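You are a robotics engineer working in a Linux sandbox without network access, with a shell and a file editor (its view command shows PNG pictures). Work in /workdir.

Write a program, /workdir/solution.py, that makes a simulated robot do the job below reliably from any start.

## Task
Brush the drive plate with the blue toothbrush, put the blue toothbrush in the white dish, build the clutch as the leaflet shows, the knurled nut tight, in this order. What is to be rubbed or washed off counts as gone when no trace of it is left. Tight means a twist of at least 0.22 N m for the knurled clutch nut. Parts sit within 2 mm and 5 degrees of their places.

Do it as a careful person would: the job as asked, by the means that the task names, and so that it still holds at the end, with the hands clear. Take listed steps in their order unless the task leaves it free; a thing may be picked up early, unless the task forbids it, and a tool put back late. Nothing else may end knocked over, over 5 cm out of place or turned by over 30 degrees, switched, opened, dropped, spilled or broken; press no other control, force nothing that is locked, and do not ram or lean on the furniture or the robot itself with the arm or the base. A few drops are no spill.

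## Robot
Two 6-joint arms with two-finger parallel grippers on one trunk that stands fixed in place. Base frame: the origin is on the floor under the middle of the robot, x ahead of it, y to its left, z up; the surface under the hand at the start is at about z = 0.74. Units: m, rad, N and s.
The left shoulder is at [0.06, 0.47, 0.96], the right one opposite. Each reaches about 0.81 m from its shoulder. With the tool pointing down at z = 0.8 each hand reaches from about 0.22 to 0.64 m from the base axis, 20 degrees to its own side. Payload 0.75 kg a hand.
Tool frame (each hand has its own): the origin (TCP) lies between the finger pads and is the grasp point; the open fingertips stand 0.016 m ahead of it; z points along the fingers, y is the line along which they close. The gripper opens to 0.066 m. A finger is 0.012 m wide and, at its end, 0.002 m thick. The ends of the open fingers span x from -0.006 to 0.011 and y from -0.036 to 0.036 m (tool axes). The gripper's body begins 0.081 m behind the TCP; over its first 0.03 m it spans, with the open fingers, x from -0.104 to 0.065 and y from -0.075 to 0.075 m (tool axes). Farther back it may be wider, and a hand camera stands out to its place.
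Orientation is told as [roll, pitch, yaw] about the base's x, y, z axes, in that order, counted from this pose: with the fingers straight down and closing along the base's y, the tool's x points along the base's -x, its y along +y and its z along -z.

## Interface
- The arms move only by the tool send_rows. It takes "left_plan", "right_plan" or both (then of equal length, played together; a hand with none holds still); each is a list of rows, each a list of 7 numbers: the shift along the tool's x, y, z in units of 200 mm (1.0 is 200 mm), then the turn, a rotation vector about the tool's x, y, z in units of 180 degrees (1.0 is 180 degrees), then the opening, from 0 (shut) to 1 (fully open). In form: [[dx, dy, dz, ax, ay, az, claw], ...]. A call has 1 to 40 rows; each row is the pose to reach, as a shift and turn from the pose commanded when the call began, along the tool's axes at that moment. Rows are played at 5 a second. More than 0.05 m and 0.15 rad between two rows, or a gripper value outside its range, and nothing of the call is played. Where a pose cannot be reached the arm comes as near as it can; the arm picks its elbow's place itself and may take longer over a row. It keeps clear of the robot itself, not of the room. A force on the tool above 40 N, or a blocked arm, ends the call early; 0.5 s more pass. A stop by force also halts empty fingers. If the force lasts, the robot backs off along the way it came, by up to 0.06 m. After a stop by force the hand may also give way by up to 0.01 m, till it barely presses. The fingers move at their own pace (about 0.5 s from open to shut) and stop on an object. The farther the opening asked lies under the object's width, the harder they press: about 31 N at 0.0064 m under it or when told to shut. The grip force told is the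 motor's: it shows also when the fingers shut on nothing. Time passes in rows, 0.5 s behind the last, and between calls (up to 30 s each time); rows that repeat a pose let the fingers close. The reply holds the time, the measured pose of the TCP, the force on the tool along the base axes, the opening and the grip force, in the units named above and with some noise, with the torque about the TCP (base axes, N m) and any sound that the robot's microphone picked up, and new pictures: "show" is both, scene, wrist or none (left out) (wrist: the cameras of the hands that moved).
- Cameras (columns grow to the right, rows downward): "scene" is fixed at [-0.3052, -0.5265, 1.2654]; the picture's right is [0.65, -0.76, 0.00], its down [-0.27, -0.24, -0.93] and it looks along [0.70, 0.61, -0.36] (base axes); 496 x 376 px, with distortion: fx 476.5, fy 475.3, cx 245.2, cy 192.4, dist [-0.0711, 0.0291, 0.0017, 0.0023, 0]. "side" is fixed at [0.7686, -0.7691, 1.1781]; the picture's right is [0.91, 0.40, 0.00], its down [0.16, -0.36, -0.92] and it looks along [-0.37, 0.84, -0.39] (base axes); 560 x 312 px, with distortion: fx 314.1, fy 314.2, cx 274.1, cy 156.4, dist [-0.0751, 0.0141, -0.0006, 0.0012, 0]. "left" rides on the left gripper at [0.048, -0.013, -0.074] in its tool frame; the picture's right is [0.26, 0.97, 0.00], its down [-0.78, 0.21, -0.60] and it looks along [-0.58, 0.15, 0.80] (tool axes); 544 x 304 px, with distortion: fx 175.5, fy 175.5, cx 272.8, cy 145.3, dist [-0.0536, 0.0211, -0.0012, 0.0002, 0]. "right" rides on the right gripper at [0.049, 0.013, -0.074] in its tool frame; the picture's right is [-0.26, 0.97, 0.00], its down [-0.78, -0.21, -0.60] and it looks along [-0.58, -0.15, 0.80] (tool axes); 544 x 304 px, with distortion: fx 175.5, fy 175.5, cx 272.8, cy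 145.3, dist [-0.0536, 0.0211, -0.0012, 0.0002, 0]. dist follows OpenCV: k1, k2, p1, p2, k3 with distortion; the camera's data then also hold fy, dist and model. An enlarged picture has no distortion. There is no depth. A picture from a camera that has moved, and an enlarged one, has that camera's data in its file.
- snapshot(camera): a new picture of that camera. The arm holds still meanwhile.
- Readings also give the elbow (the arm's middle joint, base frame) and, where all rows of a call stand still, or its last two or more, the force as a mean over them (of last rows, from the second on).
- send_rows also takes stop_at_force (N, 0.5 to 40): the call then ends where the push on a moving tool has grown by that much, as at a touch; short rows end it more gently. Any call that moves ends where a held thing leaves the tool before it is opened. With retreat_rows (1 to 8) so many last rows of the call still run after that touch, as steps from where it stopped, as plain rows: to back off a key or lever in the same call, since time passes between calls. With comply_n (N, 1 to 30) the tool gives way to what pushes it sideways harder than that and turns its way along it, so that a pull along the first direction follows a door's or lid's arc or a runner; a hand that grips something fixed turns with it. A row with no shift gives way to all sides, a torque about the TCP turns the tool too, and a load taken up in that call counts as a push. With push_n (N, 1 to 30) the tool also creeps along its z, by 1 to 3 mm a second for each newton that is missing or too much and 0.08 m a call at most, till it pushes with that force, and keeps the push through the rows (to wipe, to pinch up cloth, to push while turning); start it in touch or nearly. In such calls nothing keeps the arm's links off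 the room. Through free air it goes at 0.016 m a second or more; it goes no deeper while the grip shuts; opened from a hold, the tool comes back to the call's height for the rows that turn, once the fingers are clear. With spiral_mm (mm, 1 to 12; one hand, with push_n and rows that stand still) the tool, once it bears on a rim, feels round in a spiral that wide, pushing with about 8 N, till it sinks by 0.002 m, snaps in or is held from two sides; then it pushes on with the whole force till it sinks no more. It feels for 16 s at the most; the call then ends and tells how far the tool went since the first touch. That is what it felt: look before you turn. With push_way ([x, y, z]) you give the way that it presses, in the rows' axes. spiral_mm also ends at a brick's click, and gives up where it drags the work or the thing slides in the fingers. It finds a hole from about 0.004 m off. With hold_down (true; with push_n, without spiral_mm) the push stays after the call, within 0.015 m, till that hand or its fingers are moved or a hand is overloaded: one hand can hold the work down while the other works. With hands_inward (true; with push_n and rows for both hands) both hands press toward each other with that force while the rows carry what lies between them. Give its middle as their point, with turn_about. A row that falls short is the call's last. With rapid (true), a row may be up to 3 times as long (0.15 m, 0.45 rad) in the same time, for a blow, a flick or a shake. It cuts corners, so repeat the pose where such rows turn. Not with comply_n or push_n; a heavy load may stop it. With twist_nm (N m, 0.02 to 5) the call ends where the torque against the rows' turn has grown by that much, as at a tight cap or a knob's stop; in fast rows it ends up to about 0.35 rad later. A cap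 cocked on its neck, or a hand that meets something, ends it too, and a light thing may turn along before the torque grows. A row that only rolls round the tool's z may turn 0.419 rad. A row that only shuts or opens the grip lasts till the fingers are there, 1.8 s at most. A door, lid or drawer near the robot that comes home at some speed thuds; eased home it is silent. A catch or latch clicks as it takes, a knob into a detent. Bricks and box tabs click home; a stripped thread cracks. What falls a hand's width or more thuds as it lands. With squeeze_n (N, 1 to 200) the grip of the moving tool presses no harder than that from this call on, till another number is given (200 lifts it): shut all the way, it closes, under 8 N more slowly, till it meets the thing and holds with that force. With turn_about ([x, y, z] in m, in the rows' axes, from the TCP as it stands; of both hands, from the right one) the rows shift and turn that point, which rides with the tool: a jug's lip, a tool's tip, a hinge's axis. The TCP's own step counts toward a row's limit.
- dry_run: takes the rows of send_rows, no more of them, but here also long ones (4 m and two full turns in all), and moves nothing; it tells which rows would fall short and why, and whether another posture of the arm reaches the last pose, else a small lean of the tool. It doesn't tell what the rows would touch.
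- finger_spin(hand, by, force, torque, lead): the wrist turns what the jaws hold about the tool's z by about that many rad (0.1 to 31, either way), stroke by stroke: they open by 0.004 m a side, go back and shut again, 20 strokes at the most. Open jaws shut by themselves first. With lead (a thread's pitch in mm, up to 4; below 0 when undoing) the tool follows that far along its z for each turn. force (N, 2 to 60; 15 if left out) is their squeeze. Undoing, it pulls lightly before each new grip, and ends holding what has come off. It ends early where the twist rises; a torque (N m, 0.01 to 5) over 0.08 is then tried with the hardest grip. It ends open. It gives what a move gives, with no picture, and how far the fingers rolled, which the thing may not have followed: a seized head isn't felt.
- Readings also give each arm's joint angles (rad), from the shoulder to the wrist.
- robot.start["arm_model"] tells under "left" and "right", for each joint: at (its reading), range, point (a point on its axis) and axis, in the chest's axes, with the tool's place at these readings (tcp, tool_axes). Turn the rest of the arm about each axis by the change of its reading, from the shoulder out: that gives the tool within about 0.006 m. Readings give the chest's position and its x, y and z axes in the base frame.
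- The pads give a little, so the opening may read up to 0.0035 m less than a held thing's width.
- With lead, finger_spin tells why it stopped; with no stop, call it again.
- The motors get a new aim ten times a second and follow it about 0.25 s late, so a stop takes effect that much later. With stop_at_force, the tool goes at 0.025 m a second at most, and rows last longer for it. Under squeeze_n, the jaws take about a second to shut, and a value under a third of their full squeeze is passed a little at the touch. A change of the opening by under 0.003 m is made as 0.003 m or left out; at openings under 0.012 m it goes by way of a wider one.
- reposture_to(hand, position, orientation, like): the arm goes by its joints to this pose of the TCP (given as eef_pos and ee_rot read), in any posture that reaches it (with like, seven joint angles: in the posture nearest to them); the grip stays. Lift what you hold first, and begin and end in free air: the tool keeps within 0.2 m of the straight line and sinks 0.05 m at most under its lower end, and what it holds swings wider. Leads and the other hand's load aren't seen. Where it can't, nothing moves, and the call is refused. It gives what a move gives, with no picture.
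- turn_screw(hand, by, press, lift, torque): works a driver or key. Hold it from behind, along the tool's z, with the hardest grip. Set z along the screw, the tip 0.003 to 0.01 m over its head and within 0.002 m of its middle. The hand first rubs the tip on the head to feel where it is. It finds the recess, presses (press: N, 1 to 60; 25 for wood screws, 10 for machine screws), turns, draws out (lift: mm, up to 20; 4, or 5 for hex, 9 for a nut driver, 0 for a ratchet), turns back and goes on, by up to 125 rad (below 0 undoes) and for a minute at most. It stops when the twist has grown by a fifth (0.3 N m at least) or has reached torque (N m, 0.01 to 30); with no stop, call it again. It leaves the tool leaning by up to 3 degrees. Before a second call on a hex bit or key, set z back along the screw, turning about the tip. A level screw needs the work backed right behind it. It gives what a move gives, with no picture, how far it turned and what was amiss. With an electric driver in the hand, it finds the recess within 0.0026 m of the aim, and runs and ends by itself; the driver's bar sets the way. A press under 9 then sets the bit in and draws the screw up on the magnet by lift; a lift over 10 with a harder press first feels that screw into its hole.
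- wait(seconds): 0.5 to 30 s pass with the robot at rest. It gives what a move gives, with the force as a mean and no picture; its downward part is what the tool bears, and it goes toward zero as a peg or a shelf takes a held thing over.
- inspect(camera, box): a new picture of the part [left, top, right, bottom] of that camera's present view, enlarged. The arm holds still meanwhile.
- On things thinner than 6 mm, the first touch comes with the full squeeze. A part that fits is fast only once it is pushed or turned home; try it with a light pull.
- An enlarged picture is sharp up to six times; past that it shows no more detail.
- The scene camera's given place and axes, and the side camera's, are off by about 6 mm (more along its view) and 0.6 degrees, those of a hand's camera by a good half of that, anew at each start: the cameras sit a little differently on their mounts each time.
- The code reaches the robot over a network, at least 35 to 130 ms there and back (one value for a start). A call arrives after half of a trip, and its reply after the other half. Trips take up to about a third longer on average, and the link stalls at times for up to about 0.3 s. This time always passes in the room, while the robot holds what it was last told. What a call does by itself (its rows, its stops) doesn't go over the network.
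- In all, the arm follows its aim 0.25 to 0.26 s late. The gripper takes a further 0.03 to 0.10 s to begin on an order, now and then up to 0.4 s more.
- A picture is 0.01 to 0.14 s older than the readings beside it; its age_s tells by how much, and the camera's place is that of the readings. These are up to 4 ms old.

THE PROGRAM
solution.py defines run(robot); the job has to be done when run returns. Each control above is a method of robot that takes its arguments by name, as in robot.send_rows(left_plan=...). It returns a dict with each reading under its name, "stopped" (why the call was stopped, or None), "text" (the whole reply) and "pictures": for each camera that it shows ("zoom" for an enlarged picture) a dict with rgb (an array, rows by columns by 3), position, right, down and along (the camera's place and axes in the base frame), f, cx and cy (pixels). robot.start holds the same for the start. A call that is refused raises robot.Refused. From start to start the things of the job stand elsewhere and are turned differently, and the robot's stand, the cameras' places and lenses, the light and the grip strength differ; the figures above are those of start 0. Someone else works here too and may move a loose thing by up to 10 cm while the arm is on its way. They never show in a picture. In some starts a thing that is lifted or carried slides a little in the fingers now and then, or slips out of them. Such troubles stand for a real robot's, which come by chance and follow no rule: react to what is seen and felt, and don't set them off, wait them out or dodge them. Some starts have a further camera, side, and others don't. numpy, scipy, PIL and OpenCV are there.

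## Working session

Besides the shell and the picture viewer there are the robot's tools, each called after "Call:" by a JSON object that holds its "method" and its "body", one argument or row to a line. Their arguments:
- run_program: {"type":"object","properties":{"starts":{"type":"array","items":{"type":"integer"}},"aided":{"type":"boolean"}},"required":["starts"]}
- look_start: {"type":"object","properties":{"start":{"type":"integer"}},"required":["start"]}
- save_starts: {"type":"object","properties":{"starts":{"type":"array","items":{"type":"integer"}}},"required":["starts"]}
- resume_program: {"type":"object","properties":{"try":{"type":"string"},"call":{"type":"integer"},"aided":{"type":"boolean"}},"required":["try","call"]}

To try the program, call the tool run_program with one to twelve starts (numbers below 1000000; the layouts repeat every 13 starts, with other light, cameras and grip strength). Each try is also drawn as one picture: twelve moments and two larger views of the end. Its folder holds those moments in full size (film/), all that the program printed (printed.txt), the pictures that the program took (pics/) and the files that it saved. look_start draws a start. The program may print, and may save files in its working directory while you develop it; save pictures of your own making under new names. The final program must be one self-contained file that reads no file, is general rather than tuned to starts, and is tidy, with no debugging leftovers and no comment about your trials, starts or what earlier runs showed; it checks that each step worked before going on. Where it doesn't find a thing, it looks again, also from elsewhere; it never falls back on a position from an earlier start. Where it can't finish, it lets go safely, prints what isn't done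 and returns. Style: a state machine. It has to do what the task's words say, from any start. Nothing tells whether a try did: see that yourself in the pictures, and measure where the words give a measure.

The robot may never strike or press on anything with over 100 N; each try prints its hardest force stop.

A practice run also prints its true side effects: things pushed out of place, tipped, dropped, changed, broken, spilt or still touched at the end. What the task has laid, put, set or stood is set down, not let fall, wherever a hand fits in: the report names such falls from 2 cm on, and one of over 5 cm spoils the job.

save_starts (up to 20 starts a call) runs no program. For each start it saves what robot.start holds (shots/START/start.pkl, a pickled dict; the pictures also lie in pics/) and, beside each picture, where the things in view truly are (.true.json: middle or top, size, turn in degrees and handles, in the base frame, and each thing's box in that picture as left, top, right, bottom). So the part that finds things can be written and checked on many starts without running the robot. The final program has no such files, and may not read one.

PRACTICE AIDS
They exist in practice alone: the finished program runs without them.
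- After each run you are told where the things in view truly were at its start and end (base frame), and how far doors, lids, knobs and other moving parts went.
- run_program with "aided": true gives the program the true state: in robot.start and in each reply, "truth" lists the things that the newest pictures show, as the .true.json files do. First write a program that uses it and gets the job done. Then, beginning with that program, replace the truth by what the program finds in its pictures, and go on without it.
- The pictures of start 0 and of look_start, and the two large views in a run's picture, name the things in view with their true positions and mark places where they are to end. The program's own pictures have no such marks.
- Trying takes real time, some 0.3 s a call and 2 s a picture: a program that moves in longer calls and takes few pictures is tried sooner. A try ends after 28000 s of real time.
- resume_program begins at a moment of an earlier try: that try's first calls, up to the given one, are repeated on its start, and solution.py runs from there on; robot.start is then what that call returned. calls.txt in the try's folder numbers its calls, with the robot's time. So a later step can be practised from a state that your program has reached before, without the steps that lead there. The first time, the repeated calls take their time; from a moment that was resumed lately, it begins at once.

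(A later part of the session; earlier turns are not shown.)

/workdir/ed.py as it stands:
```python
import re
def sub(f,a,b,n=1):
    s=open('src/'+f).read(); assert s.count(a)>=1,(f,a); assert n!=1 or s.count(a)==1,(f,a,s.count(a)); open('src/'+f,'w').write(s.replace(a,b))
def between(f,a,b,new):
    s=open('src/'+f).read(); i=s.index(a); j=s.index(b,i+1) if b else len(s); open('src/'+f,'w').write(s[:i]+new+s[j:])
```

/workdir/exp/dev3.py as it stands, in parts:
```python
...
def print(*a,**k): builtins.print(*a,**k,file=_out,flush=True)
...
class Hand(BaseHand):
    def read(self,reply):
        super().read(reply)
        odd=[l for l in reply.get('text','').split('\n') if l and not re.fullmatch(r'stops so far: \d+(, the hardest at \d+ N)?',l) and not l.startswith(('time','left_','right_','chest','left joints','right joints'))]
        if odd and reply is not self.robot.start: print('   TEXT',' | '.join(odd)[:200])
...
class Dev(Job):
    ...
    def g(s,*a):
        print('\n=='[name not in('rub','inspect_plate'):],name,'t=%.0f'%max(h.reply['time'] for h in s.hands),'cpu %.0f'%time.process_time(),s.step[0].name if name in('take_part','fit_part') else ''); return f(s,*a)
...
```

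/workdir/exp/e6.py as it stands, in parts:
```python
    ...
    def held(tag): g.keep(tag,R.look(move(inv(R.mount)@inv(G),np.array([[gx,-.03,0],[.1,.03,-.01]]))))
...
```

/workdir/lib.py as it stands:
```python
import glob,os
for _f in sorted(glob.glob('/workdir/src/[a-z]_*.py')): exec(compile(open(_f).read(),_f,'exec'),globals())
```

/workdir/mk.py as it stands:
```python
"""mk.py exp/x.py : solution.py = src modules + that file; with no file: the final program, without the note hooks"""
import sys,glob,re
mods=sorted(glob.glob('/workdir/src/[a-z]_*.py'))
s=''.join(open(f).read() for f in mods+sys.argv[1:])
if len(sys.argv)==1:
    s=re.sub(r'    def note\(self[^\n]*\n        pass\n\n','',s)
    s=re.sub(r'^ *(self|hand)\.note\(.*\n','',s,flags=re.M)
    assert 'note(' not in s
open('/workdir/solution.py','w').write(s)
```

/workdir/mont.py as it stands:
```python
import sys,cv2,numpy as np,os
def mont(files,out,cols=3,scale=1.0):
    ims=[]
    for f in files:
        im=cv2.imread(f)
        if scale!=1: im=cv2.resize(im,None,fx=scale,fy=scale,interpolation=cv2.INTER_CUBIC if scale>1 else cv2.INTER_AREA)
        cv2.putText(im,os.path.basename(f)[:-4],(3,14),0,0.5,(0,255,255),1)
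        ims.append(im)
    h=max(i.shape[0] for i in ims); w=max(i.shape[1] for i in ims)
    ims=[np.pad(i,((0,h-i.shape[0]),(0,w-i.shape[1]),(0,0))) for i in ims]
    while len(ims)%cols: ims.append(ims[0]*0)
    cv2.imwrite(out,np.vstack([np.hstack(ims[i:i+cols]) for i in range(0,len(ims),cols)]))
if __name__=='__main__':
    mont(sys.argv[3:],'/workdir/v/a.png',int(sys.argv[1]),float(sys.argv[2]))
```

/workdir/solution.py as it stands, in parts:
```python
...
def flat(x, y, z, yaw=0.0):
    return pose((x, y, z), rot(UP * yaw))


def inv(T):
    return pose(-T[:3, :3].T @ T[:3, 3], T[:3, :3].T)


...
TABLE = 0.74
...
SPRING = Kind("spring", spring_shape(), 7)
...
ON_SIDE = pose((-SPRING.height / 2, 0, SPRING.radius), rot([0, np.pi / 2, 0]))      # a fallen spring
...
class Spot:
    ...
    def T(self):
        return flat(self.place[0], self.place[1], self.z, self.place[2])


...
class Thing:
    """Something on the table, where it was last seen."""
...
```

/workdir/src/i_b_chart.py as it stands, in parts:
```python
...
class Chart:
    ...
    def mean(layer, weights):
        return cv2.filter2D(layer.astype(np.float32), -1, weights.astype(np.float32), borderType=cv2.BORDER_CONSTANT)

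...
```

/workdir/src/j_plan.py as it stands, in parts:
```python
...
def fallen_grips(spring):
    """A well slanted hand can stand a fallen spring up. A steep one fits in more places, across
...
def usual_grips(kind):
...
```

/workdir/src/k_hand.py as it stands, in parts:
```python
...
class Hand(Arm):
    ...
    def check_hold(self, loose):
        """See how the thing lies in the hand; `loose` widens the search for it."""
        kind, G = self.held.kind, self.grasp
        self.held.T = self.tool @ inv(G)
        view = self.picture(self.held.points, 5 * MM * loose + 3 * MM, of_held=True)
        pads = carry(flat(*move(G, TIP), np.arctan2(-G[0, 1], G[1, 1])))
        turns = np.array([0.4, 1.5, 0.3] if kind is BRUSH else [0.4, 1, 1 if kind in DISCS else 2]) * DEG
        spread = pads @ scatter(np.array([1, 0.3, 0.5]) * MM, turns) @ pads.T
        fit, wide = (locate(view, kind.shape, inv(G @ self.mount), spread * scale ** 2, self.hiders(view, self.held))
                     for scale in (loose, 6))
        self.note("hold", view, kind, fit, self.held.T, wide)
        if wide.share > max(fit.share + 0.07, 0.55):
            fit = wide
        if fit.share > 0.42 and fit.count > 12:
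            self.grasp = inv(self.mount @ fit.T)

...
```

```bash
cd /workdir; for s in 110 111 105 106 112; do echo "--- $s"; grep -E 'TOPPLE|Trouble|TEXT|Error' runs/052_start$s/out.txt | cut -c1-170; done; awk '/TOPPLE/{f=1} f' runs/052_start112/out.txt | cut -c1-190 | head -150
```

```text
--- 110
  TOPPLE toward 112 t31 h  -8 s0.587
Trouble: the spring does not sit in its place.
  TOPPLE toward 67 t39 h  -2 s0.530
Trouble: the spring does not sit in its place.
  TOPPLE toward 96 t37 h  -7 s0.585
Trouble: the spring does not sit in its place.
  TOPPLE toward 63 t39 h -13 s0.398
Trouble: the spring does not sit in its place.
--- 111
  TOPPLE toward -139 t38 h   6 s0.485
Trouble: the spring does not sit in its place.
  TOPPLE toward -118 t49 h-103 s0.439
Trouble: the spring does not sit in its place.
  TOPPLE toward -103 t47 h-107 s0.426
Trouble: the spring does not sit in its place.
  TOPPLE toward 74 t41 h  16 s0.482
Trouble: the spring does not sit in its place.
--- 105
--- 106
  TOPPLE toward -80 t38 h   3 s0.443
Trouble: the spring does not sit in its place.
  TOPPLE toward 118 t19 h  81 s0.502
Trouble: the spring does not sit in its place.
  TOPPLE toward 95 t18 h  75 s0.449
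Trouble: the spring does not sit in its place.
  TOPPLE toward 109 t16 h  78 s0.479
Trouble: the spring does not sit in its place.
--- 112
  TOPPLE toward -63 t38 h -14 s0.453
Trouble: the spring does not sit in its place.
  TOPPLE toward 80 t23 h  99 s0.544
Trouble: the spring does not sit in its place.
   TEXT stopped in row 8 (left hand): the force on the tool passed its limit at 40 N (the readings are from after the stop); the commanded pose is now the measured one
Trouble: the left arm was stopped.
Trouble: there is no room for the spring.
Trouble: there is no room for the spring.
Trouble: there is no room for the spring.
Trouble: there is no room for the spring.
Trouble: there is no room for the spring.
  TOPPLE toward -63 t38 h -14 s0.453
== check_seat t=710 cpu 48 
  82 sight drive plate 0.58 107 [ 0.5  0.3 -0.3 -0.   0.  -0.2]  T(520,120,69) d[ 3 -2  0] y-90/-90 t0
  83 sight spring 0.00 26 [-9.5 -5.   1.5  1.7  1.8 -1. ]  T(479,149,64) d[  0 -27   4] y17/14 t91
  84 sight drive plate 0.62 154 [-0.6  0.3  0.1 -0.   0.1 -0.1]  T(520,120,69) d[ 3 -2  0] y-90/-90 t0
  85 sight spring 0.00 37 [-10.2 -19.1   6.7  -3.   -1.3  -1.9]  T(479,149,64) d[  2 -40   9] y17/13 t91
  86 sight drive plate 0.52 124 [ 0.  -0.5 -0.4 -0.   0.1  0.1]  T(520,120,69) d[ 3 -2  0] y-90/-90 t0
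  87 sight spring 0.45 30 [-2.8 11.  -2.   2.3 -1.5  0.4]  T(479,149,64) d[  2 -10   0] y17/15 t91
Trouble: the spring does not sit in its place.
== recover t=721 cpu 49 
== take_part t=723 cpu 49 spring
  88 sight spring 0.87 95 [ 0.  -5.2 16.7 36.  -0.  -0. ]  T(479,149,64) d[ 3 -1 -3] y17/-75 t91
  cost 2.4  grip left t35 h -38 s0.441 w10 
  89 sight spring 0.91 99 [ 0.   0.2 -2.1  3.  -0.   0. ]  T(479,149,64) d[ 4 -3 -1] y17/-127 t91
  take [-0.8 -1.9  0.5] [ 1.7 -0.6  2.4] w25.8
  take [-0.2  3.3 -0. ] [0.3 0.  1.8] w25.8
  take [ 0.4 -0.7  0.4] [-1.3  1.   3. ] w25.8
  closed [-1.3 -2.3  0.2] [-1.9  1.3  4.5] w10.2
  90 hold spring 0.89 49 [-0.1 -1.1 -0.  -0.9  0.2  0.1] w10.2 wide 0.89 T(478,150,98) d[ 4 -3  0] y15/113 t91
== fit_part t=751 cpu 51 spring
  place t55 h  97 s0.547
  91 hold spring 0.98 54 [-0.2 -0.1  0.7  0.3  0.9 -0.2] w10.2 wide 0.98 T(484,130,85) d[ 1 -1  0] y75/-120 t1
  TOPPLE toward 80 t23 h  99 s0.544
== check_seat t=777 cpu 51 
  92 sight drive plate 0.72 131 [ 0.1 -1.1  0.4  0.  -0.   0.7]  T(520,120,69) d[ 1 -2  0] y-89/-90 t0
  93 sight spring 0.00 15 [ 3.1  2.3 -0.9 -0.9 -0.7 -0.3]  T(474,113,64) d[12 12  2] y151/-120 t90
  94 sight drive plate 0.61 148 [-0.2  1.3 -0.1 -0.   0.1 -0.1]  T(520,120,69) d[ 3 -2  0] y-89/-90 t0
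  95 sight spring 0.00 35 [20.8  6.8  5.6  3.5 -1.1 -1.9]  T(474,113,64) d[ 7 -5  8] y151/-121 t90
  96 sight drive plate 0.58 142 [ 0.  -0.5 -0.5 -0.1  0.   0. ]  T(520,120,69) d[ 2 -2  0] y-89/-90 t0
  97 sight spring 0.44 28 [16.9 -3.8 -0.7  1.3  0.8 -1.5]  T(474,113,64) d[0 4 2] y151/-121 t90
Trouble: the spring does not sit in its place.
== recover t=788 cpu 52 
== take_part t=790 cpu 52 spring
  98 sight spring 0.88 97 [ 0.  31.1  3.7 78.  -0.  -0. ]  T(474,113,64) d[ 4 -2 -3] y151/-169 t90
  cost inf== shift t=796 cpu 54 
  shiftplan left spring c 7.5 ('(268,80) lean 90', 't 0 h  60 s0.449') cpu 3
  shiftplan right spring c 13.1 ('(319,-35) lean 90', 't40 h  90 s0.524') cpu 2
  99 sight spring 0.89 97 [ 0.  -0.5 -0.5  0.   0.   0. ]  T(474,113,64) d[ 3 -2 -1] y151/-62 t90
  shiftplan left spring c 7.5 ('(268,80) lean 90', 't 0 h  60 s0.449') cpu 3
  grip left t 0 h 104 s0.553 w10 
  100 sight spring 0.94 103 [0.  2.5 0.1 3.  0.  0. ]  T(474,113,64) d[ 2 -1 -1] y151/-28 t90
  take [ 0.4  0.2 -0.2] [-0.9  1.3  1.5] w19.0
  closed [-0.7  0.4 -0.6] [-1.4  0.9  4.6] w10.2
  101 hold spring 0.51 12 [ 3.  -0.4 -1.9  0.1 -0.8  2.9] w10.2 wide 0.64 T(473,113,98) d[ 1 -3 -3] y150/136 t90
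  102 hold spring 0.31 11 [ 2.7  2.5 -5.9 -3.9 -4.8 -5.1] w10.2 wide 0.45 T(287,70,10) d[-13   8  27] y80/-48 t82
   TEXT stopped in row 8 (left hand): the force on the tool passed its limit at 40 N (the readings are from after the stop); the commanded pose is now the measured one
Trouble: the left arm was stopped.
== recover t=844 cpu 63 
  103 hold spring 0.40 14 [ 1.9  5.5 -9.9 -5.9 -7.4 -8.7] w10.2 wide 0.35 T(292,64,58) d[-18  13  26] y81/-50 t84
== fit_part t=846 cpu 63 spring
  place False
== put_down t=846 cpu 63 
  place False
  place False
  place False
  place False
  place False
  place False
  place False
  place False
  place False
  place False
  place False
  place False
Trouble: there is no room for the spring.
== recover t=846 cpu 63 
  104 hold spring 0.40 13 [ 0.3  1.7 -9.5 -5.  -6.3 -1.3] w10.2 wide 0.34 T(292,65,81) d[-18   9  28] y81/-28 t84
== fit_part t=848 cpu 64 spring
  place False
== put_down t=848 cpu 64 
  place False
  place False
  place False
  place False
  place False
  place False
  place False
  place False
  place False
  place False
  place False
  place False
Trouble: there is no room for the spring.
== recover t=848 cpu 64 
  105 hold spring 0.35 11 [ 1.   0.4 -9.9 -5.3 -6.9 -0.9] w10.2 wide 0.36 T(291,66,105) d[-19   8  27] y81/-23 t85
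== fit_part t=849 cpu 64 spring
  place False
== put_down t=849 cpu 64 
  place False
  place False
  place False
  place False
  place False
  place False
  place False
  place False
  place False
  place False
  place False
  place False
Trouble: there is no room for the spring.
== recover t=849 cpu 64 
  106 hold spring 0.33 9 [  1.9  10.8 -10.4  -5.3  -7.6 -15.2] w10.2 wide 0.34 T(290,68,128) d[-19  18  26] y82/-58 t85
== fit_part t=851 cpu 64 spring
  place False
== put_down t=851 cpu 64 
  place False
  place False
  place False
  place False
  place False
  place False
  place False
  place False
  place False
  place False
  place False
  place False
Trouble: there is no room for the spring.
== recover t=851 cpu 64 
  107 hold spring 0.40 11 [  1.8   8.9 -10.4  -5.   -7.2 -12.3] w10.2 wide 0.38 T(287,70,150) d[-19  16  26] y81/-55 t86
== fit_part t=853 cpu 64 spring
  place False
== put_down t=853 cpu 64 
  place False
  place False
  place False
  place False
  place False
  place False
  place False
  place False
  place False
  place False
  place False
  place False
Trouble: there is no room for the spring.
Traceback (most recent call last):
  File "solution.py", line 2301, in run
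    state = state and state()
                      ~~~~~^^
  File "solution.py", line 2867, in g
    print('\n=='[name not in('rub','inspect_plate'):],name,'t=%.0f'%max(h.reply['time'] for h in s.hands),'cpu %.0f'%time.process_time(),s.step[0].name if name in('take_part','fit_part') els
                                                                                                                                                                                              
  File "solution.py", line 2614, in fit_part
    self.put_down(hand)
    ~~~~~~~~~~~~~^^^^^^
  File "solution.py", line 2867, in g
    print('\n=='[name not in('rub','inspect_plate'):],name,'t=%.0f'%max(h.reply['time'] for h in s.hands),'cpu %.0f'%time.process_time(),s.step[0].name if name in('take_part','fit_part') els
                                                                                                                                                                                              
```

```bash
cd /workdir && cat > e1.py <<'EOF'
from ed import *
sub('k_hand.py','''        """See how the thing lies in the hand; `loose` widens the search for it."""
        kind, G = self.held.kind, self.grasp
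        self.held.T = self.tool @ inv(G)
''','''        """See how the thing lies in the hand; `loose` widens the search for it.
        A spring that lies across the fingers shows no plain outline, and is taken to have stayed."""
        kind, G = self.held.kind, self.grasp
        self.held.T = self.tool @ inv(G)
        if kind is SPRING and abs(G[2, 2]) < 0.45:
            return
''')
EOF
python3 e1.py && python3 mk.py exp/dev3.py && grep -n "^TILTS\|^ROUND_GRIPS" -A3 src/j_plan.py && python3 - <<'EOF'
exec(open('lib.py').read())
print(sorted({round(abs(float(g.T[2,2])),2) for g in usual_grips(SPRING)}))
s=Thing(SPRING,flat(.4,.2,TABLE)@ON_SIDE,TABLE)
print(sorted({round(abs(float(g.T[2,2])),2) for g in fallen_grips(s)}))
EOF
python3 mk.py; python3 -m pyflakes solution.py 2>&1 | head; awk 'length>120' solution.py | wc -l; grep -nE "note\(|debug|trial|start [0-9]|open\(|pickle|truth" solution.py | head; wc -l solution.py; head -8 solution.py
```

```text
24:TILTS = np.array([0, 10, 18, 25, 30, 35, 40, 45, 50]) * DEG
25-HEADINGS = spokes(24)
26-
27-# For the round parts: width, room beside each finger, slack, and the choices of the fingertips'
--
29:ROUND_GRIPS = {PLATE: (28.4, 9, 3, [(18, 28, 0)]), COVER: (40, 9, 1.5, [(5, 9, 0)]),
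30-               NUT: (35, 9, 1.5, [(3.5, 9, 0)]), SPRING: (10.4, 8, 1.8, [(11, 17, 0), (15, 19, 1)])}
31-# For the discs: the inner and outer radius of the wall, at the tabs or teeth and between them.
32-WALL_GRIPS = {FRICTION: [(30.8, 54.45), (30.8, 49.45)], STEEL: [(26.65, 50), (30.35, 50)]}
[0.64, 0.71, 0.77, 0.82, 0.87, 0.91, 0.95, 0.98, 1.0]
[0.0, 0.17, 0.31, 0.5, 0.57, 0.64, 0.71, 0.77, 0.82]
python3.13: No module named pyflakes
0
2784 solution.py
"""Brush the drive plate, put the toothbrush in its dish and build the clutch.

The hands' cameras find the things by fitting their known shapes to the pictures, and the same
fits correct the arms' readings. The right hand brushes and the left hand builds. The class Job,
at the end of this file, is the state machine.
"""

from functools import cache
```

```bash
cd /workdir && cp solution.py bak/final_22a.py && rm -rf bak/src_ctx22a && cp -r src bak/src_ctx22a && python3 -c "import ast;ast.parse(open('solution.py').read());import solution" && echo ok
```

```text
ok
```

Call:
{"method": "run_program", "body": {
  "starts": [400,401,402,403,404]
}}

```text
start 400: the program ran to its end; ended at 1745 s after 723 calls; force stops 0; side effects: none; picture: runs/053_start400/film.png
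truly, at the start (base frame, m): blue toothbrush middle [0.355, -0.188, 0.755], turned -2.0 degrees; drive plate middle [0.337, -0.042, 0.757], turned -31.0 degrees; brush dish top [0.404, -0.291, 0.744], turned -87.0 degrees; friction disc middle [0.549, 0.277, 0.756], turned -75.0 degrees; steel disc middle [0.571, -0.051, 0.755], turned -111.0 degrees; friction disc middle [0.456, 0.501, 0.756], turned -68.0 degrees; clutch spring middle [0.573, 0.46, 0.751], turned 26.0 degrees; clutch spring middle [0.359, 0.258, 0.751], turned 105.0 degrees; clutch spring middle [0.284, 0.461, 0.751], turned 134.0 degrees; clutch spring middle [0.406, 0.237, 0.751], turned 169.0 degrees; clutch spring middle [0.268, 0.529, 0.751], turned -136.0 degrees; clutch spring middle [0.622, 0.508, 0.751], turned 22.0 degrees; clutch spring middle [0.435, 0.215, 0.751], turned 108.0 degrees; spring cover middle [0.307, 0.122, 0.746], turned -62.0 degrees; knurled clutch nut middle [0.317, 0.316, 0.747], turned -3.0 degrees; brush rest middle [0.334, -0.187, 0.748], turned -2.0 degrees
truly, at the end (base frame, m): blue toothbrush middle [0.409, -0.291, 0.748], turned 11.0 degrees; drive plate middle [0.47, 0.12, 0.809], turned -92.0 degrees; brush dish top [0.404, -0.291, 0.744], turned -87.0 degrees; friction disc middle [0.47, 0.119, 0.788], turned -134.0 degrees; steel disc middle [0.47, 0.12, 0.79], turned -91.0 degrees; friction disc middle [0.471, 0.12, 0.793], turned -135.0 degrees; clutch spring middle [0.435, 0.133, 0.806], turned -22.0 degrees; clutch spring middle [0.497, 0.093, 0.806], turned 178.0 degrees; clutch spring middle [0.508, 0.124, 0.806], turned -131.0 degrees; clutch spring middle [0.491, 0.152, 0.806], turned 150.0 degrees; clutch spring middle [0.465, 0.082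, 0.806], turned -34.0 degrees; clutch spring middle [0.438, 0.1, 0.806], turned -26.0 degrees; clutch spring middle [0.458, 0.156, 0.806], turned 90.0 degrees; spring cover middle [0.47, 0.121, 0.823], turned -42.0 degrees; knurled clutch nut middle [0.47, 0.12, 0.837], turned -60.0 degrees; wooden rest middle [0.456, 0.501, 0.747], turned -68.0 degrees
The job is done.

start 401: the program ran to its end; ended at 1898 s after 768 calls; force stops 0; side effects: none; picture: runs/053_start401/film.png
truly, at the start (base frame, m): blue toothbrush middle [0.413, -0.114, 0.755], turned -2.0 degrees; drive plate middle [0.414, 0.015, 0.757], turned -103.0 degrees; brush dish top [0.495, -0.284, 0.744], turned -112.0 degrees; friction disc middle [0.584, 0.332, 0.756], turned -93.0 degrees; steel disc middle [0.579, -0.046, 0.755], turned -88.0 degrees; friction disc middle [0.594, 0.521, 0.756], turned -115.0 degrees; clutch spring middle [0.463, 0.261, 0.751], turned -78.0 degrees; clutch spring middle [0.323, 0.357, 0.751], turned -104.0 degrees; clutch spring middle [0.484, 0.41, 0.751], turned 77.0 degrees; clutch spring middle [0.564, 0.42, 0.751], turned 68.0 degrees; clutch spring middle [0.492, 0.331, 0.751], turned 48.0 degrees; clutch spring middle [0.487, 0.53, 0.751], turned -61.0 degrees; clutch spring middle [0.476, 0.295, 0.751], turned -77.0 degrees; spring cover middle [0.36, 0.244, 0.746], turned 77.0 degrees; knurled clutch nut middle [0.396, 0.133, 0.747], turned 154.0 degrees; brush rest middle [0.391, -0.113, 0.748], turned -1.0 degrees
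truly, at the end (base frame, m): blue toothbrush middle [0.5, -0.284, 0.748], turned -30.0 degrees; drive plate middle [0.52, 0.17, 0.809], turned -89.0 degrees; brush dish top [0.495, -0.284, 0.744], turned -112.0 degrees; friction disc middle [0.52, 0.17, 0.788], turned -135.0 degrees; steel disc middle [0.52, 0.17, 0.791], turned -30.0 degrees; friction disc middle [0.521, 0.17, 0.793], turned -135.0 degrees; clutch spring middle [0.506, 0.205, 0.806], turned -108.0 degrees; clutch spring middle [0.548, 0.144, 0.806], turned 16.0 degrees; clutch spring middle [0.559, 0.176, 0.806], turned 136.0 degrees; clutch spring middle [0.489, 0.149, 0.806], turned 38.0 degrees; clutch spring middle [0.484, 0.181, 0.806], turned 18.0 degrees; clutch spring middle [0.54, 0.203, 0.806], turned -77.0 degrees; spring cover middle [0.521, 0.17, 0.823], turned 83.0 degrees; knurled clutch nut middle [0.52, 0.17, 0.837], turned 159.0 degrees; wooden rest middle [0.594, 0.521, 0.747], turned -115.0 degrees; white dish middle [0.495, -0.284, 0.75], turned -112.0 degrees
The job is done.

start 402: the program ran to its end; ended at 1654 s after 694 calls; force stops 0; side effects: none; picture: runs/053_start402/film.png
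truly, at the start (base frame, m): blue toothbrush middle [0.398, -0.086, 0.755], turned -1.0 degrees; drive plate middle [0.358, 0.019, 0.757], turned 87.0 degrees; brush dish top [0.539, -0.235, 0.744], turned -116.0 degrees; friction disc middle [0.573, 0.418, 0.756], turned -86.0 degrees; steel disc middle [0.546, 0.02, 0.755], turned -73.0 degrees; friction disc middle [0.579, 0.571, 0.756], turned -80.0 degrees; clutch spring middle [0.396, 0.456, 0.751], turned 17.0 degrees; clutch spring middle [0.376, 0.626, 0.751], turned 45.0 degrees; clutch spring middle [0.422, 0.535, 0.751], turned -115.0 degrees; clutch spring middle [0.375, 0.559, 0.751], turned -99.0 degrees; clutch spring middle [0.355, 0.503, 0.751], turned 43.0 degrees; clutch spring middle [0.485, 0.507, 0.751], turned -163.0 degrees; clutch spring middle [0.489, 0.346, 0.751], turned 77.0 degrees; spring cover middle [0.368, 0.292, 0.746], turned -146.0 degrees; knurled clutch nut middle [0.622, 0.22, 0.747], turned 140.0 degrees; brush rest middle [0.376, -0.086, 0.748], turned 0.0 degrees
truly, at the end (base frame, m): blue toothbrush middle [0.541, -0.235, 0.748], turned -18.0 degrees; drive plate middle [0.52, 0.221, 0.809], turned -90.0 degrees; brush dish top [0.539, -0.235, 0.744], turned -116.0 degrees; friction disc middle [0.52, 0.22, 0.793], turned -135.0 degrees; steel disc middle [0.52, 0.22, 0.791], turned -30.0 degrees; friction disc middle [0.52, 0.22, 0.788], turned -135.0 degrees; clutch spring middle [0.517, 0.183, 0.806], turned -28.0 degrees; clutch spring middle [0.489, 0.199, 0.806], turned -30.0 degrees; clutch spring middle [0.54, 0.253, 0.806], turned -161.0 degrees; clutch spring middle [0.558, 0.226, 0.806], turned 172.0 degrees; clutch spring middle [0.548, 0.195,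 0.806], turned -106.0 degrees; clutch spring middle [0.507, 0.256, 0.806], turned 167.0 degrees; clutch spring middle [0.484, 0.232, 0.806], turned 61.0 degrees; spring cover middle [0.52, 0.22, 0.823], turned -144.0 degrees; knurled clutch nut middle [0.52, 0.22, 0.837], turned -133.0 degrees; wooden rest middle [0.573, 0.418, 0.747], turned -86.0 degrees
The job is done.

start 403: the program ran to its end; ended at 1503 s after 638 calls; force stops 0; side effects: none; picture: runs/053_start403/film.png
truly, at the start (base frame, m): blue toothbrush middle [0.425, -0.091, 0.755], turned -1.0 degrees; drive plate middle [0.376, 0.011, 0.757], turned 92.0 degrees; brush dish top [0.516, -0.233, 0.744], turned -61.0 degrees; friction disc middle [0.624, 0.383, 0.756], turned -93.0 degrees; steel disc middle [0.602, 0.033, 0.755], turned -97.0 degrees; friction disc middle [0.499, 0.594, 0.756], turned -87.0 degrees; clutch spring middle [0.588, 0.645, 0.751], turned 51.0 degrees; clutch spring middle [0.304, 0.544, 0.751], turned 44.0 degrees; clutch spring middle [0.341, 0.492, 0.751], turned 169.0 degrees; clutch spring middle [0.517, 0.097, 0.751], turned 39.0 degrees; clutch spring middle [0.529, 0.368, 0.751], turned -132.0 degrees; clutch spring middle [0.641, 0.243, 0.751], turned 62.0 degrees; clutch spring middle [0.585, 0.112, 0.751], turned -40.0 degrees; spring cover middle [0.434, 0.395, 0.746], turned 138.0 degrees; knurled clutch nut middle [0.382, 0.213, 0.747], turned 6.0 degrees; brush rest middle [0.404, -0.091, 0.748], turned 0.0 degrees
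truly, at the end (base frame, m): blue toothbrush middle [0.52, -0.231, 0.748], turned 29.0 degrees; drive plate middle [0.52, 0.22, 0.809], turned -90.0 degrees; brush dish top [0.516, -0.233, 0.744], turned -61.0 degrees; friction disc middle [0.52, 0.22, 0.788], turned -135.0 degrees; steel disc middle [0.52, 0.22, 0.791], turned -31.0 degrees; friction disc middle [0.52, 0.22, 0.793], turned -135.0 degrees; clutch spring middle [0.489, 0.199, 0.806], turned -16.0 degrees; clutch spring middle [0.539, 0.253, 0.806], turned 138.0 degrees; clutch spring middle [0.517, 0.182, 0.806], turned 57.0 degrees; clutch spring middle [0.506, 0.256, 0.806], turned -146.0 degrees; clutch spring middle [0.549, 0.194, 0.806], turned 63.0 degrees; spring cover middle [0.52, 0.22, 0.823], turned 127.0 degrees; knurled clutch nut middle [0.52, 0.22, 0.837], turned 28.0 degrees; wooden rest middle [0.499, 0.594, 0.747], turned -87.0 degrees; wooden rest middle [0.624, 0.383, 0.747], turned -93.0 degrees; white dish middle [0.516, -0.233, 0.75], turned -61.0 degrees
The job is done.

start 404: the program ran to its end; ended at 2330 s after 978 calls; force stops 0; side effects: none; picture: runs/053_start404/film.png
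truly, at the start (base frame, m): blue toothbrush middle [0.496, -0.244, 0.755], turned 8.0 degrees; drive plate middle [0.462, -0.095, 0.757], turned 88.0 degrees; brush dish top [0.587, -0.354, 0.744], turned -98.0 degrees; friction disc middle [0.712, 0.212, 0.756], turned -92.0 degrees; steel disc middle [0.697, -0.146, 0.755], turned -104.0 degrees; friction disc middle [0.658, 0.427, 0.756], turned -95.0 degrees; clutch spring middle [0.639, 0.319, 0.751], turned 85.0 degrees; clutch spring middle [0.52, 0.155, 0.751], turned 108.0 degrees; clutch spring middle [0.475, 0.053, 0.751], turned -147.0 degrees; clutch spring middle [0.593, -0.034, 0.751], turned -94.0 degrees; clutch spring middle [0.451, 0.093, 0.751], turned 21.0 degrees; clutch spring middle [0.409, 0.363, 0.751], turned -124.0 degrees; clutch spring middle [0.529, 0.0, 0.751], turned -37.0 degrees; spring cover middle [0.546, 0.243, 0.746], turned -2.0 degrees; knurled clutch nut middle [0.453, 0.307, 0.747], turned -17.0 degrees; brush rest middle [0.475, -0.247, 0.748], turned 8.0 degrees
truly, at the end (base frame, m): blue toothbrush middle [0.592, -0.353, 0.748], turned 0.0 degrees; drive plate middle [0.62, 0.07, 0.809], turned -92.0 degrees; brush dish top [0.587, -0.354, 0.744], turned -98.0 degrees; friction disc middle [0.62, 0.07, 0.788], turned -90.0 degrees; steel disc middle [0.62, 0.07, 0.79], turned -149.0 degrees; friction disc middle [0.621, 0.07, 0.793], turned 179.0 degrees; clutch spring middle [0.608, 0.106, 0.806], turned 21.0 degrees; clutch spring middle [0.616, 0.032, 0.806], turned -163.0 degrees; clutch spring middle [0.588, 0.05, 0.806], turned 150.0 degrees; clutch spring middle [0.64, 0.102, 0.806], turned -168.0 degrees; clutch spring middle [0.647, 0.043, 0.806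], turned -59.0 degrees; clutch spring middle [0.658, 0.075, 0.806], turned 49.0 degrees; clutch spring middle [0.584, 0.083, 0.806], turned -23.0 degrees; spring cover middle [0.621, 0.07, 0.823], turned -102.0 degrees; knurled clutch nut middle [0.62, 0.07, 0.837], turned 151.0 degrees; brush rest middle [0.475, -0.247, 0.748], turned 8.0 degrees
The job is done.
```

```bash
cd /workdir; cat chk.py; cat dev_spr.py; for s in 400 401 402 403 404; do echo "-- $s"; cat runs/053_start$s/printed.txt; done; python3 chk.py runs/053_start40{0,1,2,3,4}
```

```text
# contact sheet per run: plate before brushing, two views after, the view with most spring-green, last view of the clutch
import sys,glob,os,cv2,numpy as np
rows=[]
for run in sys.argv[1:]:
    fs=sorted(glob.glob(f'runs/{run}/pics/*_zoom.png'),key=lambda f:int(os.path.basename(f).split('_')[0]))
    n=[int(os.path.basename(f).split('_')[0]) for f in fs]
    g=[i for i in range(1,len(n)-2) if n[i]-n[i-1]>=16 and n[i]<n[-1]*0.62]
    last=g[-1]
    def blobs(i):
        im=cv2.imread(fs[i]); h=cv2.cvtColor(im,cv2.COLOR_BGR2HSV)
        m=((h[...,0]>45)&(h[...,0]<85)&(h[...,1]>110)&(h[...,2]>25)).astype(np.uint8)
        m=cv2.morphologyEx(m,cv2.MORPH_CLOSE,np.ones((9,9)))
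        k,_,st,_=cv2.connectedComponentsWithStats(m)
        return (st[1:,4]>250).sum()
    late=list(range(len(fs)-36,len(fs)-8))
    best=sorted(late,key=lambda i:(blobs(i),i))[-2:]
    pick=[g[0]-2,last+1,last+2]+best+[len(fs)-1]
    ims=[]
    for i in pick:
        im=cv2.imread(fs[i]); s=min(320/im.shape[1],200/im.shape[0]); im=cv2.resize(im,None,fx=s,fy=s,interpolation=cv2.INTER_AREA)
        im=np.clip(im*(150/np.percentile(im,90)),0,255).astype(np.uint8)[:200,:320]
        im=np.pad(im,((0,200-im.shape[0]),(0,320-im.shape[1]),(0,0)))
        cv2.putText(im,f'{run[4:]} {n[i]}',(3,14),0,0.5,(0,255,255),1); ims.append(im)
    rows.append(np.hstack(ims))
cv2.imwrite('v/a.png',np.vstack(rows))
import numpy as np
R={200:((.52,.22),-89,[(.557,.226),(.488,.198),(.506,.254),(.538,.253),(.518,.182),(.483,.231)]),
201:((.47,.12),-91,[(.467,.082),(.434,.131),(.489,.152),(.498,.094),(.439,.098),(.457,.155),(.508,.125)]),
202:((.52,.12),-90,[(.548,.094),(.483,.131),(.558,.125),(.506,.155),(.517,.081),(.488,.098),(.539,.152)]),
203:((.52,.12),-90,[(.483,.132),(.557,.126),(.547,.094),(.506,.156),(.539,.153),(.488,.099)]),
204:((.52,.12),-89,[(.518,.082),(.489,.098),(.484,.13),(.506,.155),(.549,.095),(.539,.153),(.558,.127)]),
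205:((.47,.12),-92,[(.434,.132),(.508,.124),(.497,.093),(.49,.152),(.466,.082),(.457,.156)]),
206:((.52,.17),-90,[(.484,.182),(.558,.176),(.506,.206),(.517,.132),(.54,.203)]),
207:((.52,.22),-90,[(.517,.182),(.488,.199),(.539,.253),(.558,.226),(.548,.194),(.506,.255),(.484,.231)]),
208:((.52,.22),-89,[(.49,.198),(.539,.253),(.484,.23),(.549,.194),(.558,.226)]),
209:((.62,.07),-88,[(.604,.105),(.619,.032),(.649,.045),(.657,.077)]),
210:((.47,.17),-90,[(.456,.206),(.508,.176),(.439,.149),(.499,.144),(.468,.132),(.489,.204),(.434,.181)]),
211:((.57,.12),-92,[(.566,.082),(.557,.156),(.534,.132),(.59,.152),(.597,.093)]),
212:((.47,.17),-90,[(.498,.145),(.456,.206),(.468,.132),(.489,.203),(.434,.182),(.439,.149),(.508,.176)])}
allv=[]
for s,(j,yaw,sp) in R.items():
    d=(np.array(sp)-j)*1e3
    a=np.degrees(np.arctan2(d[:,1],d[:,0])); e=(a+94+25.714)%51.4286-25.714
    H=38*np.c_[np.cos(np.radians(a-e)),np.sin(np.radians(a-e))]
    print(s,yaw,'mean angle err %.1f'%e.mean(),'r %.1f'%np.hypot(*d.T).mean(),'dev',np.round(np.hypot(*(d-H).T),1))
    allv+=list(e-(yaw+90))
print(np.mean(allv),np.std(allv))
-- 400
The job is done.
-- 401
The job is done.
-- 402
The job is done.
-- 403
The job is done.
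-- 404
The job is done.Traceback (most recent call last):
  File "/workdir/chk.py", line 8, in <module>
    last=g[-1]
         ~^^^^
IndexError: list index out of range
```

View /workdir/v/a.png

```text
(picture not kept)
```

```bash
cd /workdir && python3 chk.py 053_start40{0,1,2,3,4}; cat > dev2.py <<'EOF'
import numpy as np
R={400:((.47,.12),-92,[(.435,.133),(.497,.093),(.508,.124),(.491,.152),(.465,.082),(.438,.1),(.458,.156)]),
401:((.52,.17),-89,[(.506,.205),(.548,.144),(.559,.176),(.489,.149),(.484,.181),(.54,.203)]),
402:((.52,.22),-90,[(.517,.183),(.489,.199),(.54,.253),(.558,.226),(.548,.195),(.507,.256),(.484,.232)]),
403:((.52,.22),-90,[(.489,.199),(.539,.253),(.517,.182),(.506,.256),(.549,.194)]),
404:((.62,.07),-92,[(.608,.106),(.616,.032),(.588,.05),(.64,.102),(.647,.043),(.658,.075),(.584,.083)])}
for s,(j,yaw,sp) in R.items():
    d=(np.array(sp)-j)*1e3
    a=np.degrees(np.arctan2(d[:,1],d[:,0])); e=(a+94+25.714)%51.4286-25.714
    H=38*np.c_[np.cos(np.radians(a-e)),np.sin(np.radians(a-e))]
    print(s,yaw,'mean angle err %.1f'%e.mean(),'r %.1f'%np.hypot(*d.T).mean(),'dev',np.round(np.hypot(*(d-H).T),1))
EOF
python3 dev2.py; tail -75 runs/053_start404/calls.txt | cut -c1-140 | head -5
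```

```text
400 -92 mean angle err -3.1 r 38.0 dev [2.4 1.6 1.9 2.4 2.4 1.7 2.2]
401 -89 mean angle err -0.4 r 38.2 dev [0.3 0.3 1.5 0.6 0.4 1.2]
402 -90 mean angle err -0.7 r 37.9 dev [1.  0.6 1.2 0.5 0.7 1.3 1. ]
403 -90 mean angle err -0.2 r 38.2 dev [0.6 0.2 0.4 0.7 1.1]
404 -92 mean angle err -2.4 r 38.1 dev [2.2 1.4 1.7 1.5 1.6 1.  2. ]
904 2160.9 s send_rows
905 2163.5 s send_rows
906 2165.3 s send_rows
907 2167.3 s send_rows
908 2169.7 s send_rows
```

View /workdir/v/a.png

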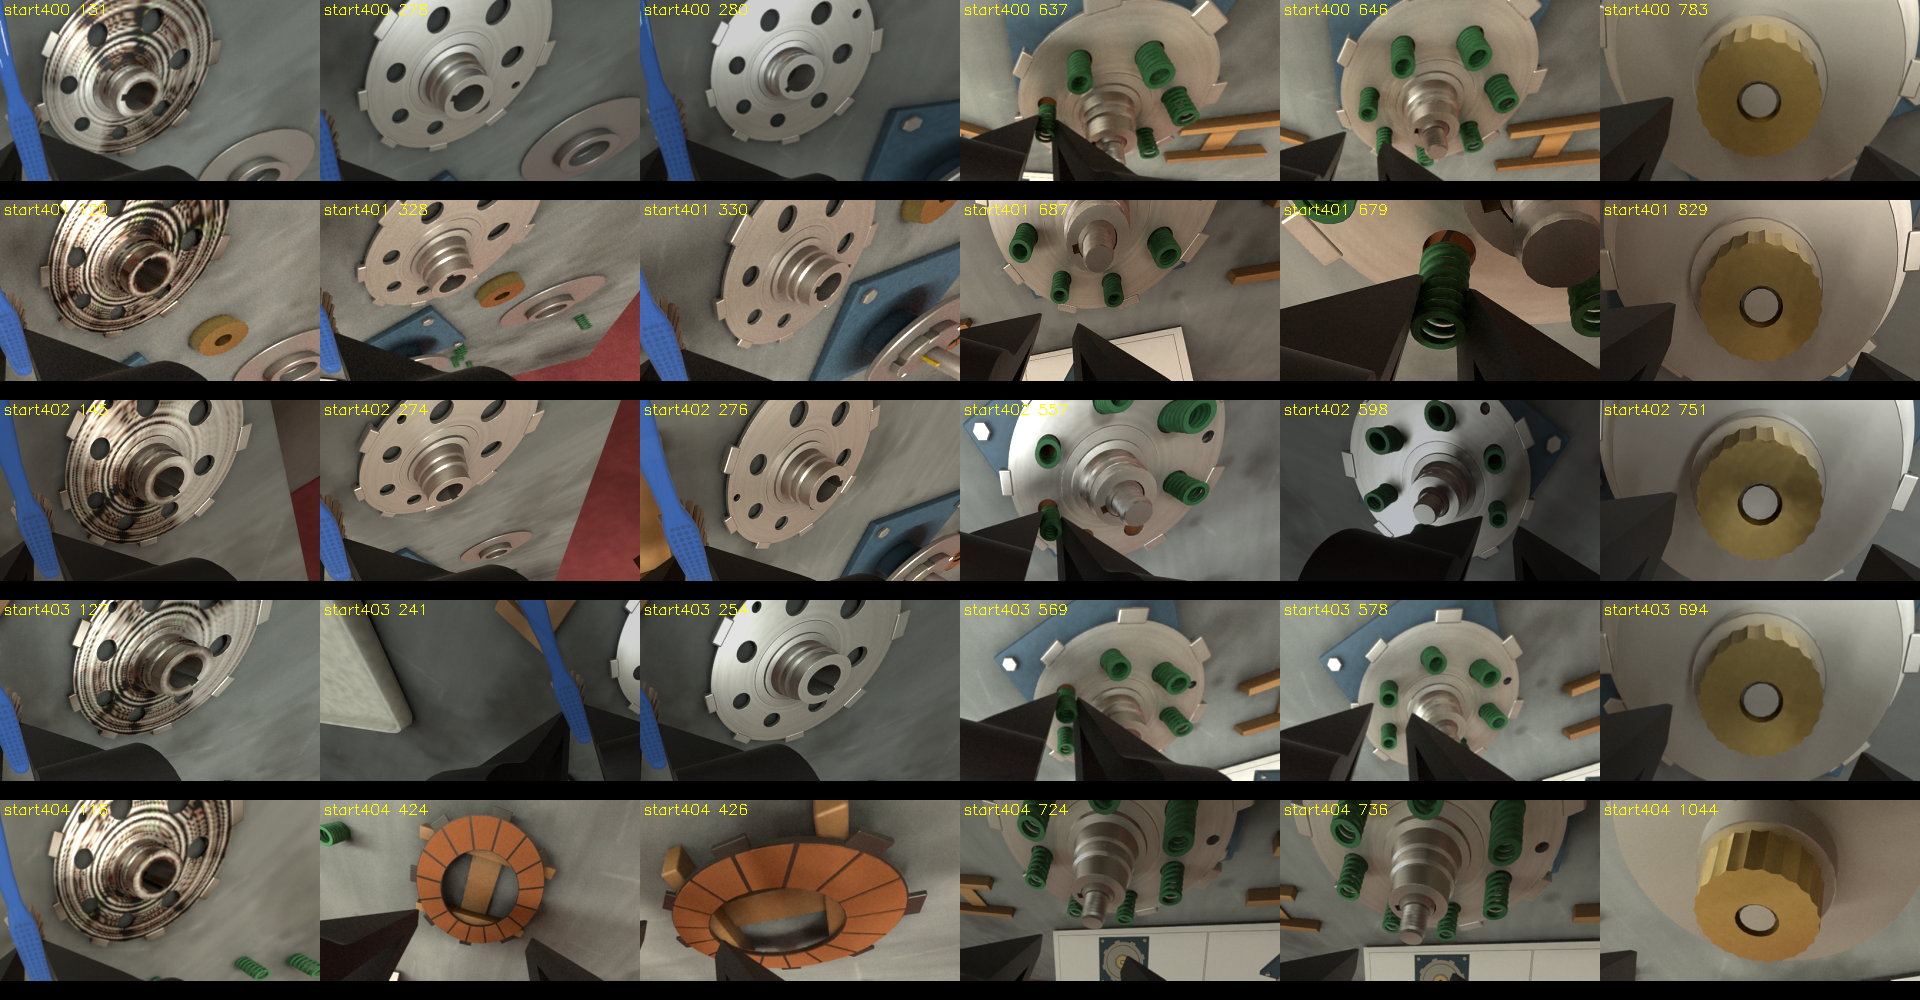

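```bash
cd /workdir && ls runs/053_start400/pics | grep png | awk -F_ '$1>620' | tr '\n' ' '; echo; ls runs/053_start404/pics | grep png | awk -F_ '$1>800' | tr '\n' ' '; echo; python3 mont.py 6 0.55 $(ls runs/053_start400/pics/*zoom.png | tail -24); sed -n 1,202p src/d_parts.py
```

```text
621_zoom.png 623_zoom.png 629_zoom.png 632_zoom.png 636_zoom.png 637_zoom.png 646_zoom.png 647_zoom.png 649_zoom.png 651_zoom.png 657_zoom.png 659_zoom.png 665_zoom.png 666_zoom.png 672_zoom.png 674_zoom.png 676_zoom.png 681_zoom.png 684_zoom.png 688_zoom.png 689_zoom.png 698_zoom.png 700_zoom.png 783_zoom.png 
1042_zoom.png 1044_zoom.png 805_zoom.png 807_zoom.png 

# ----------------------------------------------------------------------------- the parts

TABLE = 0.74
PLATFORM = (0.18, 0.835)        # the front and the top of the platform that the arms stand on
REST = 14 * MM                  # height of the wooden rests under the discs
KEY = -np.pi / 2                # where the jig's key points
FACE = 6.15 * MM                # height of the drive plate's face
HUB_TOP, PLATE_TOP, SHAFT_TOP, STUD_TOP = 55 * MM, 86.6 * MM, 88.5 * MM, 102.5 * MM      # heights on the jig
ON_BRISTLES = pose(-UP * 10 * MM, rot([0, -7 * DEG, 0]))        # the toothbrush on the table
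FALLEN = [pose(UP * height * MM, rot([roll * DEG, 0, 0]) @ rot([0, -1.5 * DEG, 0])) @ pose(-UP * 20 * MM)
          for roll, height in ((180, 3), (100, 6.5), (-100, 6.5))]      # on its back and on its sides
HOLES = polar(38.04, spokes(7, -4.35 * DEG)) * MM        # the spring holes, from the keyway on


def jig_shape():
    s, sides, notches = Shape(2 * np.pi), spokes(4), spokes(6, KEY)
    s.line((69.15, -65, 10.2), (69.15, 65, 10.2), 24, (-1, 0, 0), sides)
    s.line((69.15, -65, 0), (69.15, 65, 0), 24, (1, 0, 0), sides)
    for side in sides:
        s.ring(5.25, 14.9, 12, -1, polar(83.35, side + np.pi / 4))
    s.ring(51.3, 45.8, 120, -1)
    s.ring(51.3, 40.2, 120, 1)
    s.ring(29.55, 54.65, 90, -1, gaps=(6, KEY, 9.2))
    s.ring(29.55, 45.8, 90, 1, gaps=(6, KEY, 9.2))
    s.line((25.4, -3, 54.65), (25.4, 3, 54.65), 3, (-1, 0, 0), notches)
    for sign in (1, -1):
        s.line((25.9, 4.1 * sign, 53.65), (28.9, 4.1 * sign, 53.65), 2, (0, sign, 0), notches)
        s.line((29.25, 4.1 * sign, 46.8), (29.25, 4.1 * sign, 52.6), 3, (1, 0, 0), notches)
        s.line((1.6 * sign, -10, 55.6), (1.6 * sign, -10, 66), 4)
    s.ring(7.85, 54.65, 20, 1)
    s.ring(4.95, 102.5, 20)
    s.block((-70, -70, 0), (70, 70, 15))
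    s.body(0, 23.2, 10, 40.2)
    s.body(0, 51.3, 40.2, 45.8)
    s.body(0, 29.1, 45.8, 54.65)
    s.body(0, 7.85, 54.65, 88.5, 10)
    s.body(0, 5.85, 88.5, 102.5, 4)
    return s


def friction_shape():
    s, tabs = Shape(np.pi / 4), spokes(8)
    s.ring(49.45, 3.45, 128)
    s.ring(30.8, 3.45, 96)
    s.line((54.45, -5, 2.6), (54.45, 5, 2.6), 4, (-1, 0, 0), tabs)
    for sign in (1, -1):
        s.line((50.5, 5.95 * sign, 2.6), (54, 5.95 * sign, 2.6), 2, (0, -sign, 0), tabs)
    s.body(30.8, 49.45, 0, 3.45)
    return s


def steel_shape():
    s, teeth = Shape(np.pi / 3), spokes(6)
    s.ring(50, 2.05, 128)
    s.ring(50, 0.5, 128, 1)
    s.ring(30.35, 2.05, 96, gaps=(6, 0, 8.2))
    s.ring(30.35, 0.5, 96, -1, gaps=(6, 0, 8.2))
    s.line((26.65, -2.6, 2.05), (26.65, 2.6, 2.05), 3, turns=teeth)
    for sign in (1, -1):
        s.line((27.1, 3.1 * sign, 2.05), (29.6, 3.1 * sign, 2.05), 2, (0, -sign, 0), teeth)
    s.body(30.35, 50, 0.5, 2.05)
    return s


def plate_shape():
    s, tabs = Shape(2 * np.pi), spokes(8, 15.95 * DEG)
    s.twins = spokes(len(HOLES))[1:]
    s.ring(56.85, 6.15, 128, gaps=(8, tabs[0], 17), plain=1)
    s.line((61.2, -5.9, 6.95), (61.2, 5.9, 6.95), 4, (-1, 0, 0), tabs)
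    s.line((55.2, -5.9, 6.95), (55.2, 5.9, 6.95), 4, turns=tabs, plain=1)
    for sign in (1, -1):
        s.line((56.2, 6.9 * sign, 6.95), (60.7, 6.9 * sign, 6.95), 3, (0, -sign, 0), tabs)
    for hole in HOLES:
        s.ring(6.2, 6.15, 20, 0, hole / MM, plain=-1)
    s.ring(2.45, 6.15, 12, 0, polar(49.8, 175.95 * DEG), plain=-1)
    s.ring(9.8, 34.25, 30, gaps=(1, 0, 7), plain=-1)
    s.body(9.8, 14.2, 6.15, 34.25)
    s.body(9.8, 56.85, 3, 6.15)
    s.body(9.8, 19, 6.15, 8)
    return s


def cover_shape():
    s = Shape()
    s.ring(46.55, 3.0, 128, -1)
    s.ring(46.55, 0.85, 128, 1)
    s.ring(20.6, 12.8, 64)
    s.ring(20.6, 3.0, 64, 1)
    s.ring(14.2, 12.8, 48)
    s.body(14.2, 46.55, 0.85, 3.0)
    s.body(14.2, 20.6, 3.0, 12.8, 3)
    return s


def nut_shape():
    s = Shape()
    s.ring(17.5, 14.5, 80, weight=0.5)
    s.ring(17.5, 0.5, 80, 1, weight=0.5)
    s.ring(6.2, 14.5, 40)
    s.body(6.2, 17.5, 0.5, 14.5, 6)
    return s


def spring_shape():
    s = Shape()
    s.ring(5.72, 22.1, 40, -1)
    s.ring(5.72, 0.5, 40, 1)
    s.ring(3.85, 22.1, 30)
    s.body(3.85, 5.76, 0.5, 22.1, 12)
    return s


def brush_shape():
    """The brush as it lies on its rest: the head toward +x, the bristles down."""
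    s = Rod((-10, 30), (6.8, 4.3))
    side = [(-95, 0), (-93.5, 4), (-88, 6.8), (-60, 6.7), (-20, 5.7), (-3, 5.8), (28, 3.1), (39, 3.1),
            (51, 6.2), (84, 5.9), (92.5, 3.6), (95, 0)]
    for (a, u), (b, v) in zip(side, side[1:]):
        for sign in (1, -1):
            s.line((a, u * sign, 20 - 0.022 * a), (b, v * sign, 20 - 0.022 * b), 2 + int((b - a) / 3),
                   weight=2 if b - a < 3 else 1)
    s.block((-95, -7, 19), (-25, 7, 28))
    s.block((-25, -6, 16), (45, 6, 25))
    s.block((45, -6, 4.5), (89, 6, 20))
    s.block((89, -4, 14), (95, 4, 19))
    return s


def brush_rest_shape():
    s = Shape(np.pi)
    for x in (-42.5, 42.5):
        for sign in (1, -1):
            s.line((x + 4.8 * sign, -20, 16), (x + 4.8 * sign, 20, 16), 10)
            s.line((x - 4, 20 * sign, 16), (x + 4, 20 * sign, 16), 3)
    s.block((-48, -20, 0), (48, 20, 16))
    return s


def disc_rest_shape():
    s, both = Shape(np.pi), spokes(2)
    for y in (24, 32):
        s.line((-50, y, 14), (50, y, 14), 40, turns=both)
    s.line((50, 24, 14), (50, 32, 14), 4, turns=both)
    s.line((10, -22, 4), (10, 22, 4), 18, turns=both)
    s.block((-50, 24, 0), (50, 32, 14))
    s.block((-50, -32, 0), (50, -24, 14))
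    s.block((-10, -24, 0), (10, 24, 4))
    return s


def dish_shape():
    s, both = Shape(np.pi), spokes(2)
    s.line((-108, 50, 19), (108, 50, 19), 60, turns=both)
    s.line((120, -38, 19), (120, 38, 19), 24, turns=both)
    s.block((-120, -50, 0), (120, 50, 4))
    for sign in (1, -1):
        s.block((-120, 47.5 * sign - 2.5, 0), (120, 47.5 * sign + 2.5, 20))
        s.block((117.5 * sign - 2.5, -50, 0), (117.5 * sign + 2.5, 50, 20))
    return s


def leaflet_shape():
    """The board, from the middle of its lower edge."""
    s = Shape(2 * np.pi)
    s.block((0, -215, 0), (15, 215, 300))
    return s


def clutch_shape():
    """The room that the finished clutch takes up on the jig."""
    s = Shape()
    for radius, top in ((61, 60), (47, 81), (21, 91)):
        s.body(0, radius, 45, top)
    return s


class Kind:
    """A sort of thing: its shape, how many the job has, its weight and its extent."""

    def __init__(self, name, shape, count=1, weight=0.0):
        self.name, self.shape, self.count, self.weight = name, shape, count, weight
        self.points = shape.hull()
        self.radius = np.linalg.norm(self.points[:, :2], axis=1).max()
        self.height = self.points[:, 2].max()
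        self.reach = np.hypot(self.radius, self.height)
        self.box = (self.points.max(0) + self.points.min(0)) / 2, np.ptp(self.points, axis=0) / 2


JIG = Kind("jig", jig_shape())
FRICTION = Kind("friction disc", friction_shape(), 2)
STEEL = Kind("steel disc", steel_shape())
PLATE = Kind("drive plate", plate_shape(), weight=3.0)
COVER = Kind("spring cover", cover_shape(), weight=0.9)
NUT = Kind("knurled nut", nut_shape(), weight=0.6)
SPRING = Kind("spring", spring_shape(), 7)
BRUSH = Kind("toothbrush", brush_shape())
BRUSH_REST = Kind("brush rest", brush_rest_shape())
DISC_REST = Kind("disc rest", disc_rest_shape(), 3)
DISH = Kind("dish", dish_shape())
LEAFLET = Kind("leaflet", leaflet_shape())
CLUTCH = Kind("clutch", clutch_shape())
```

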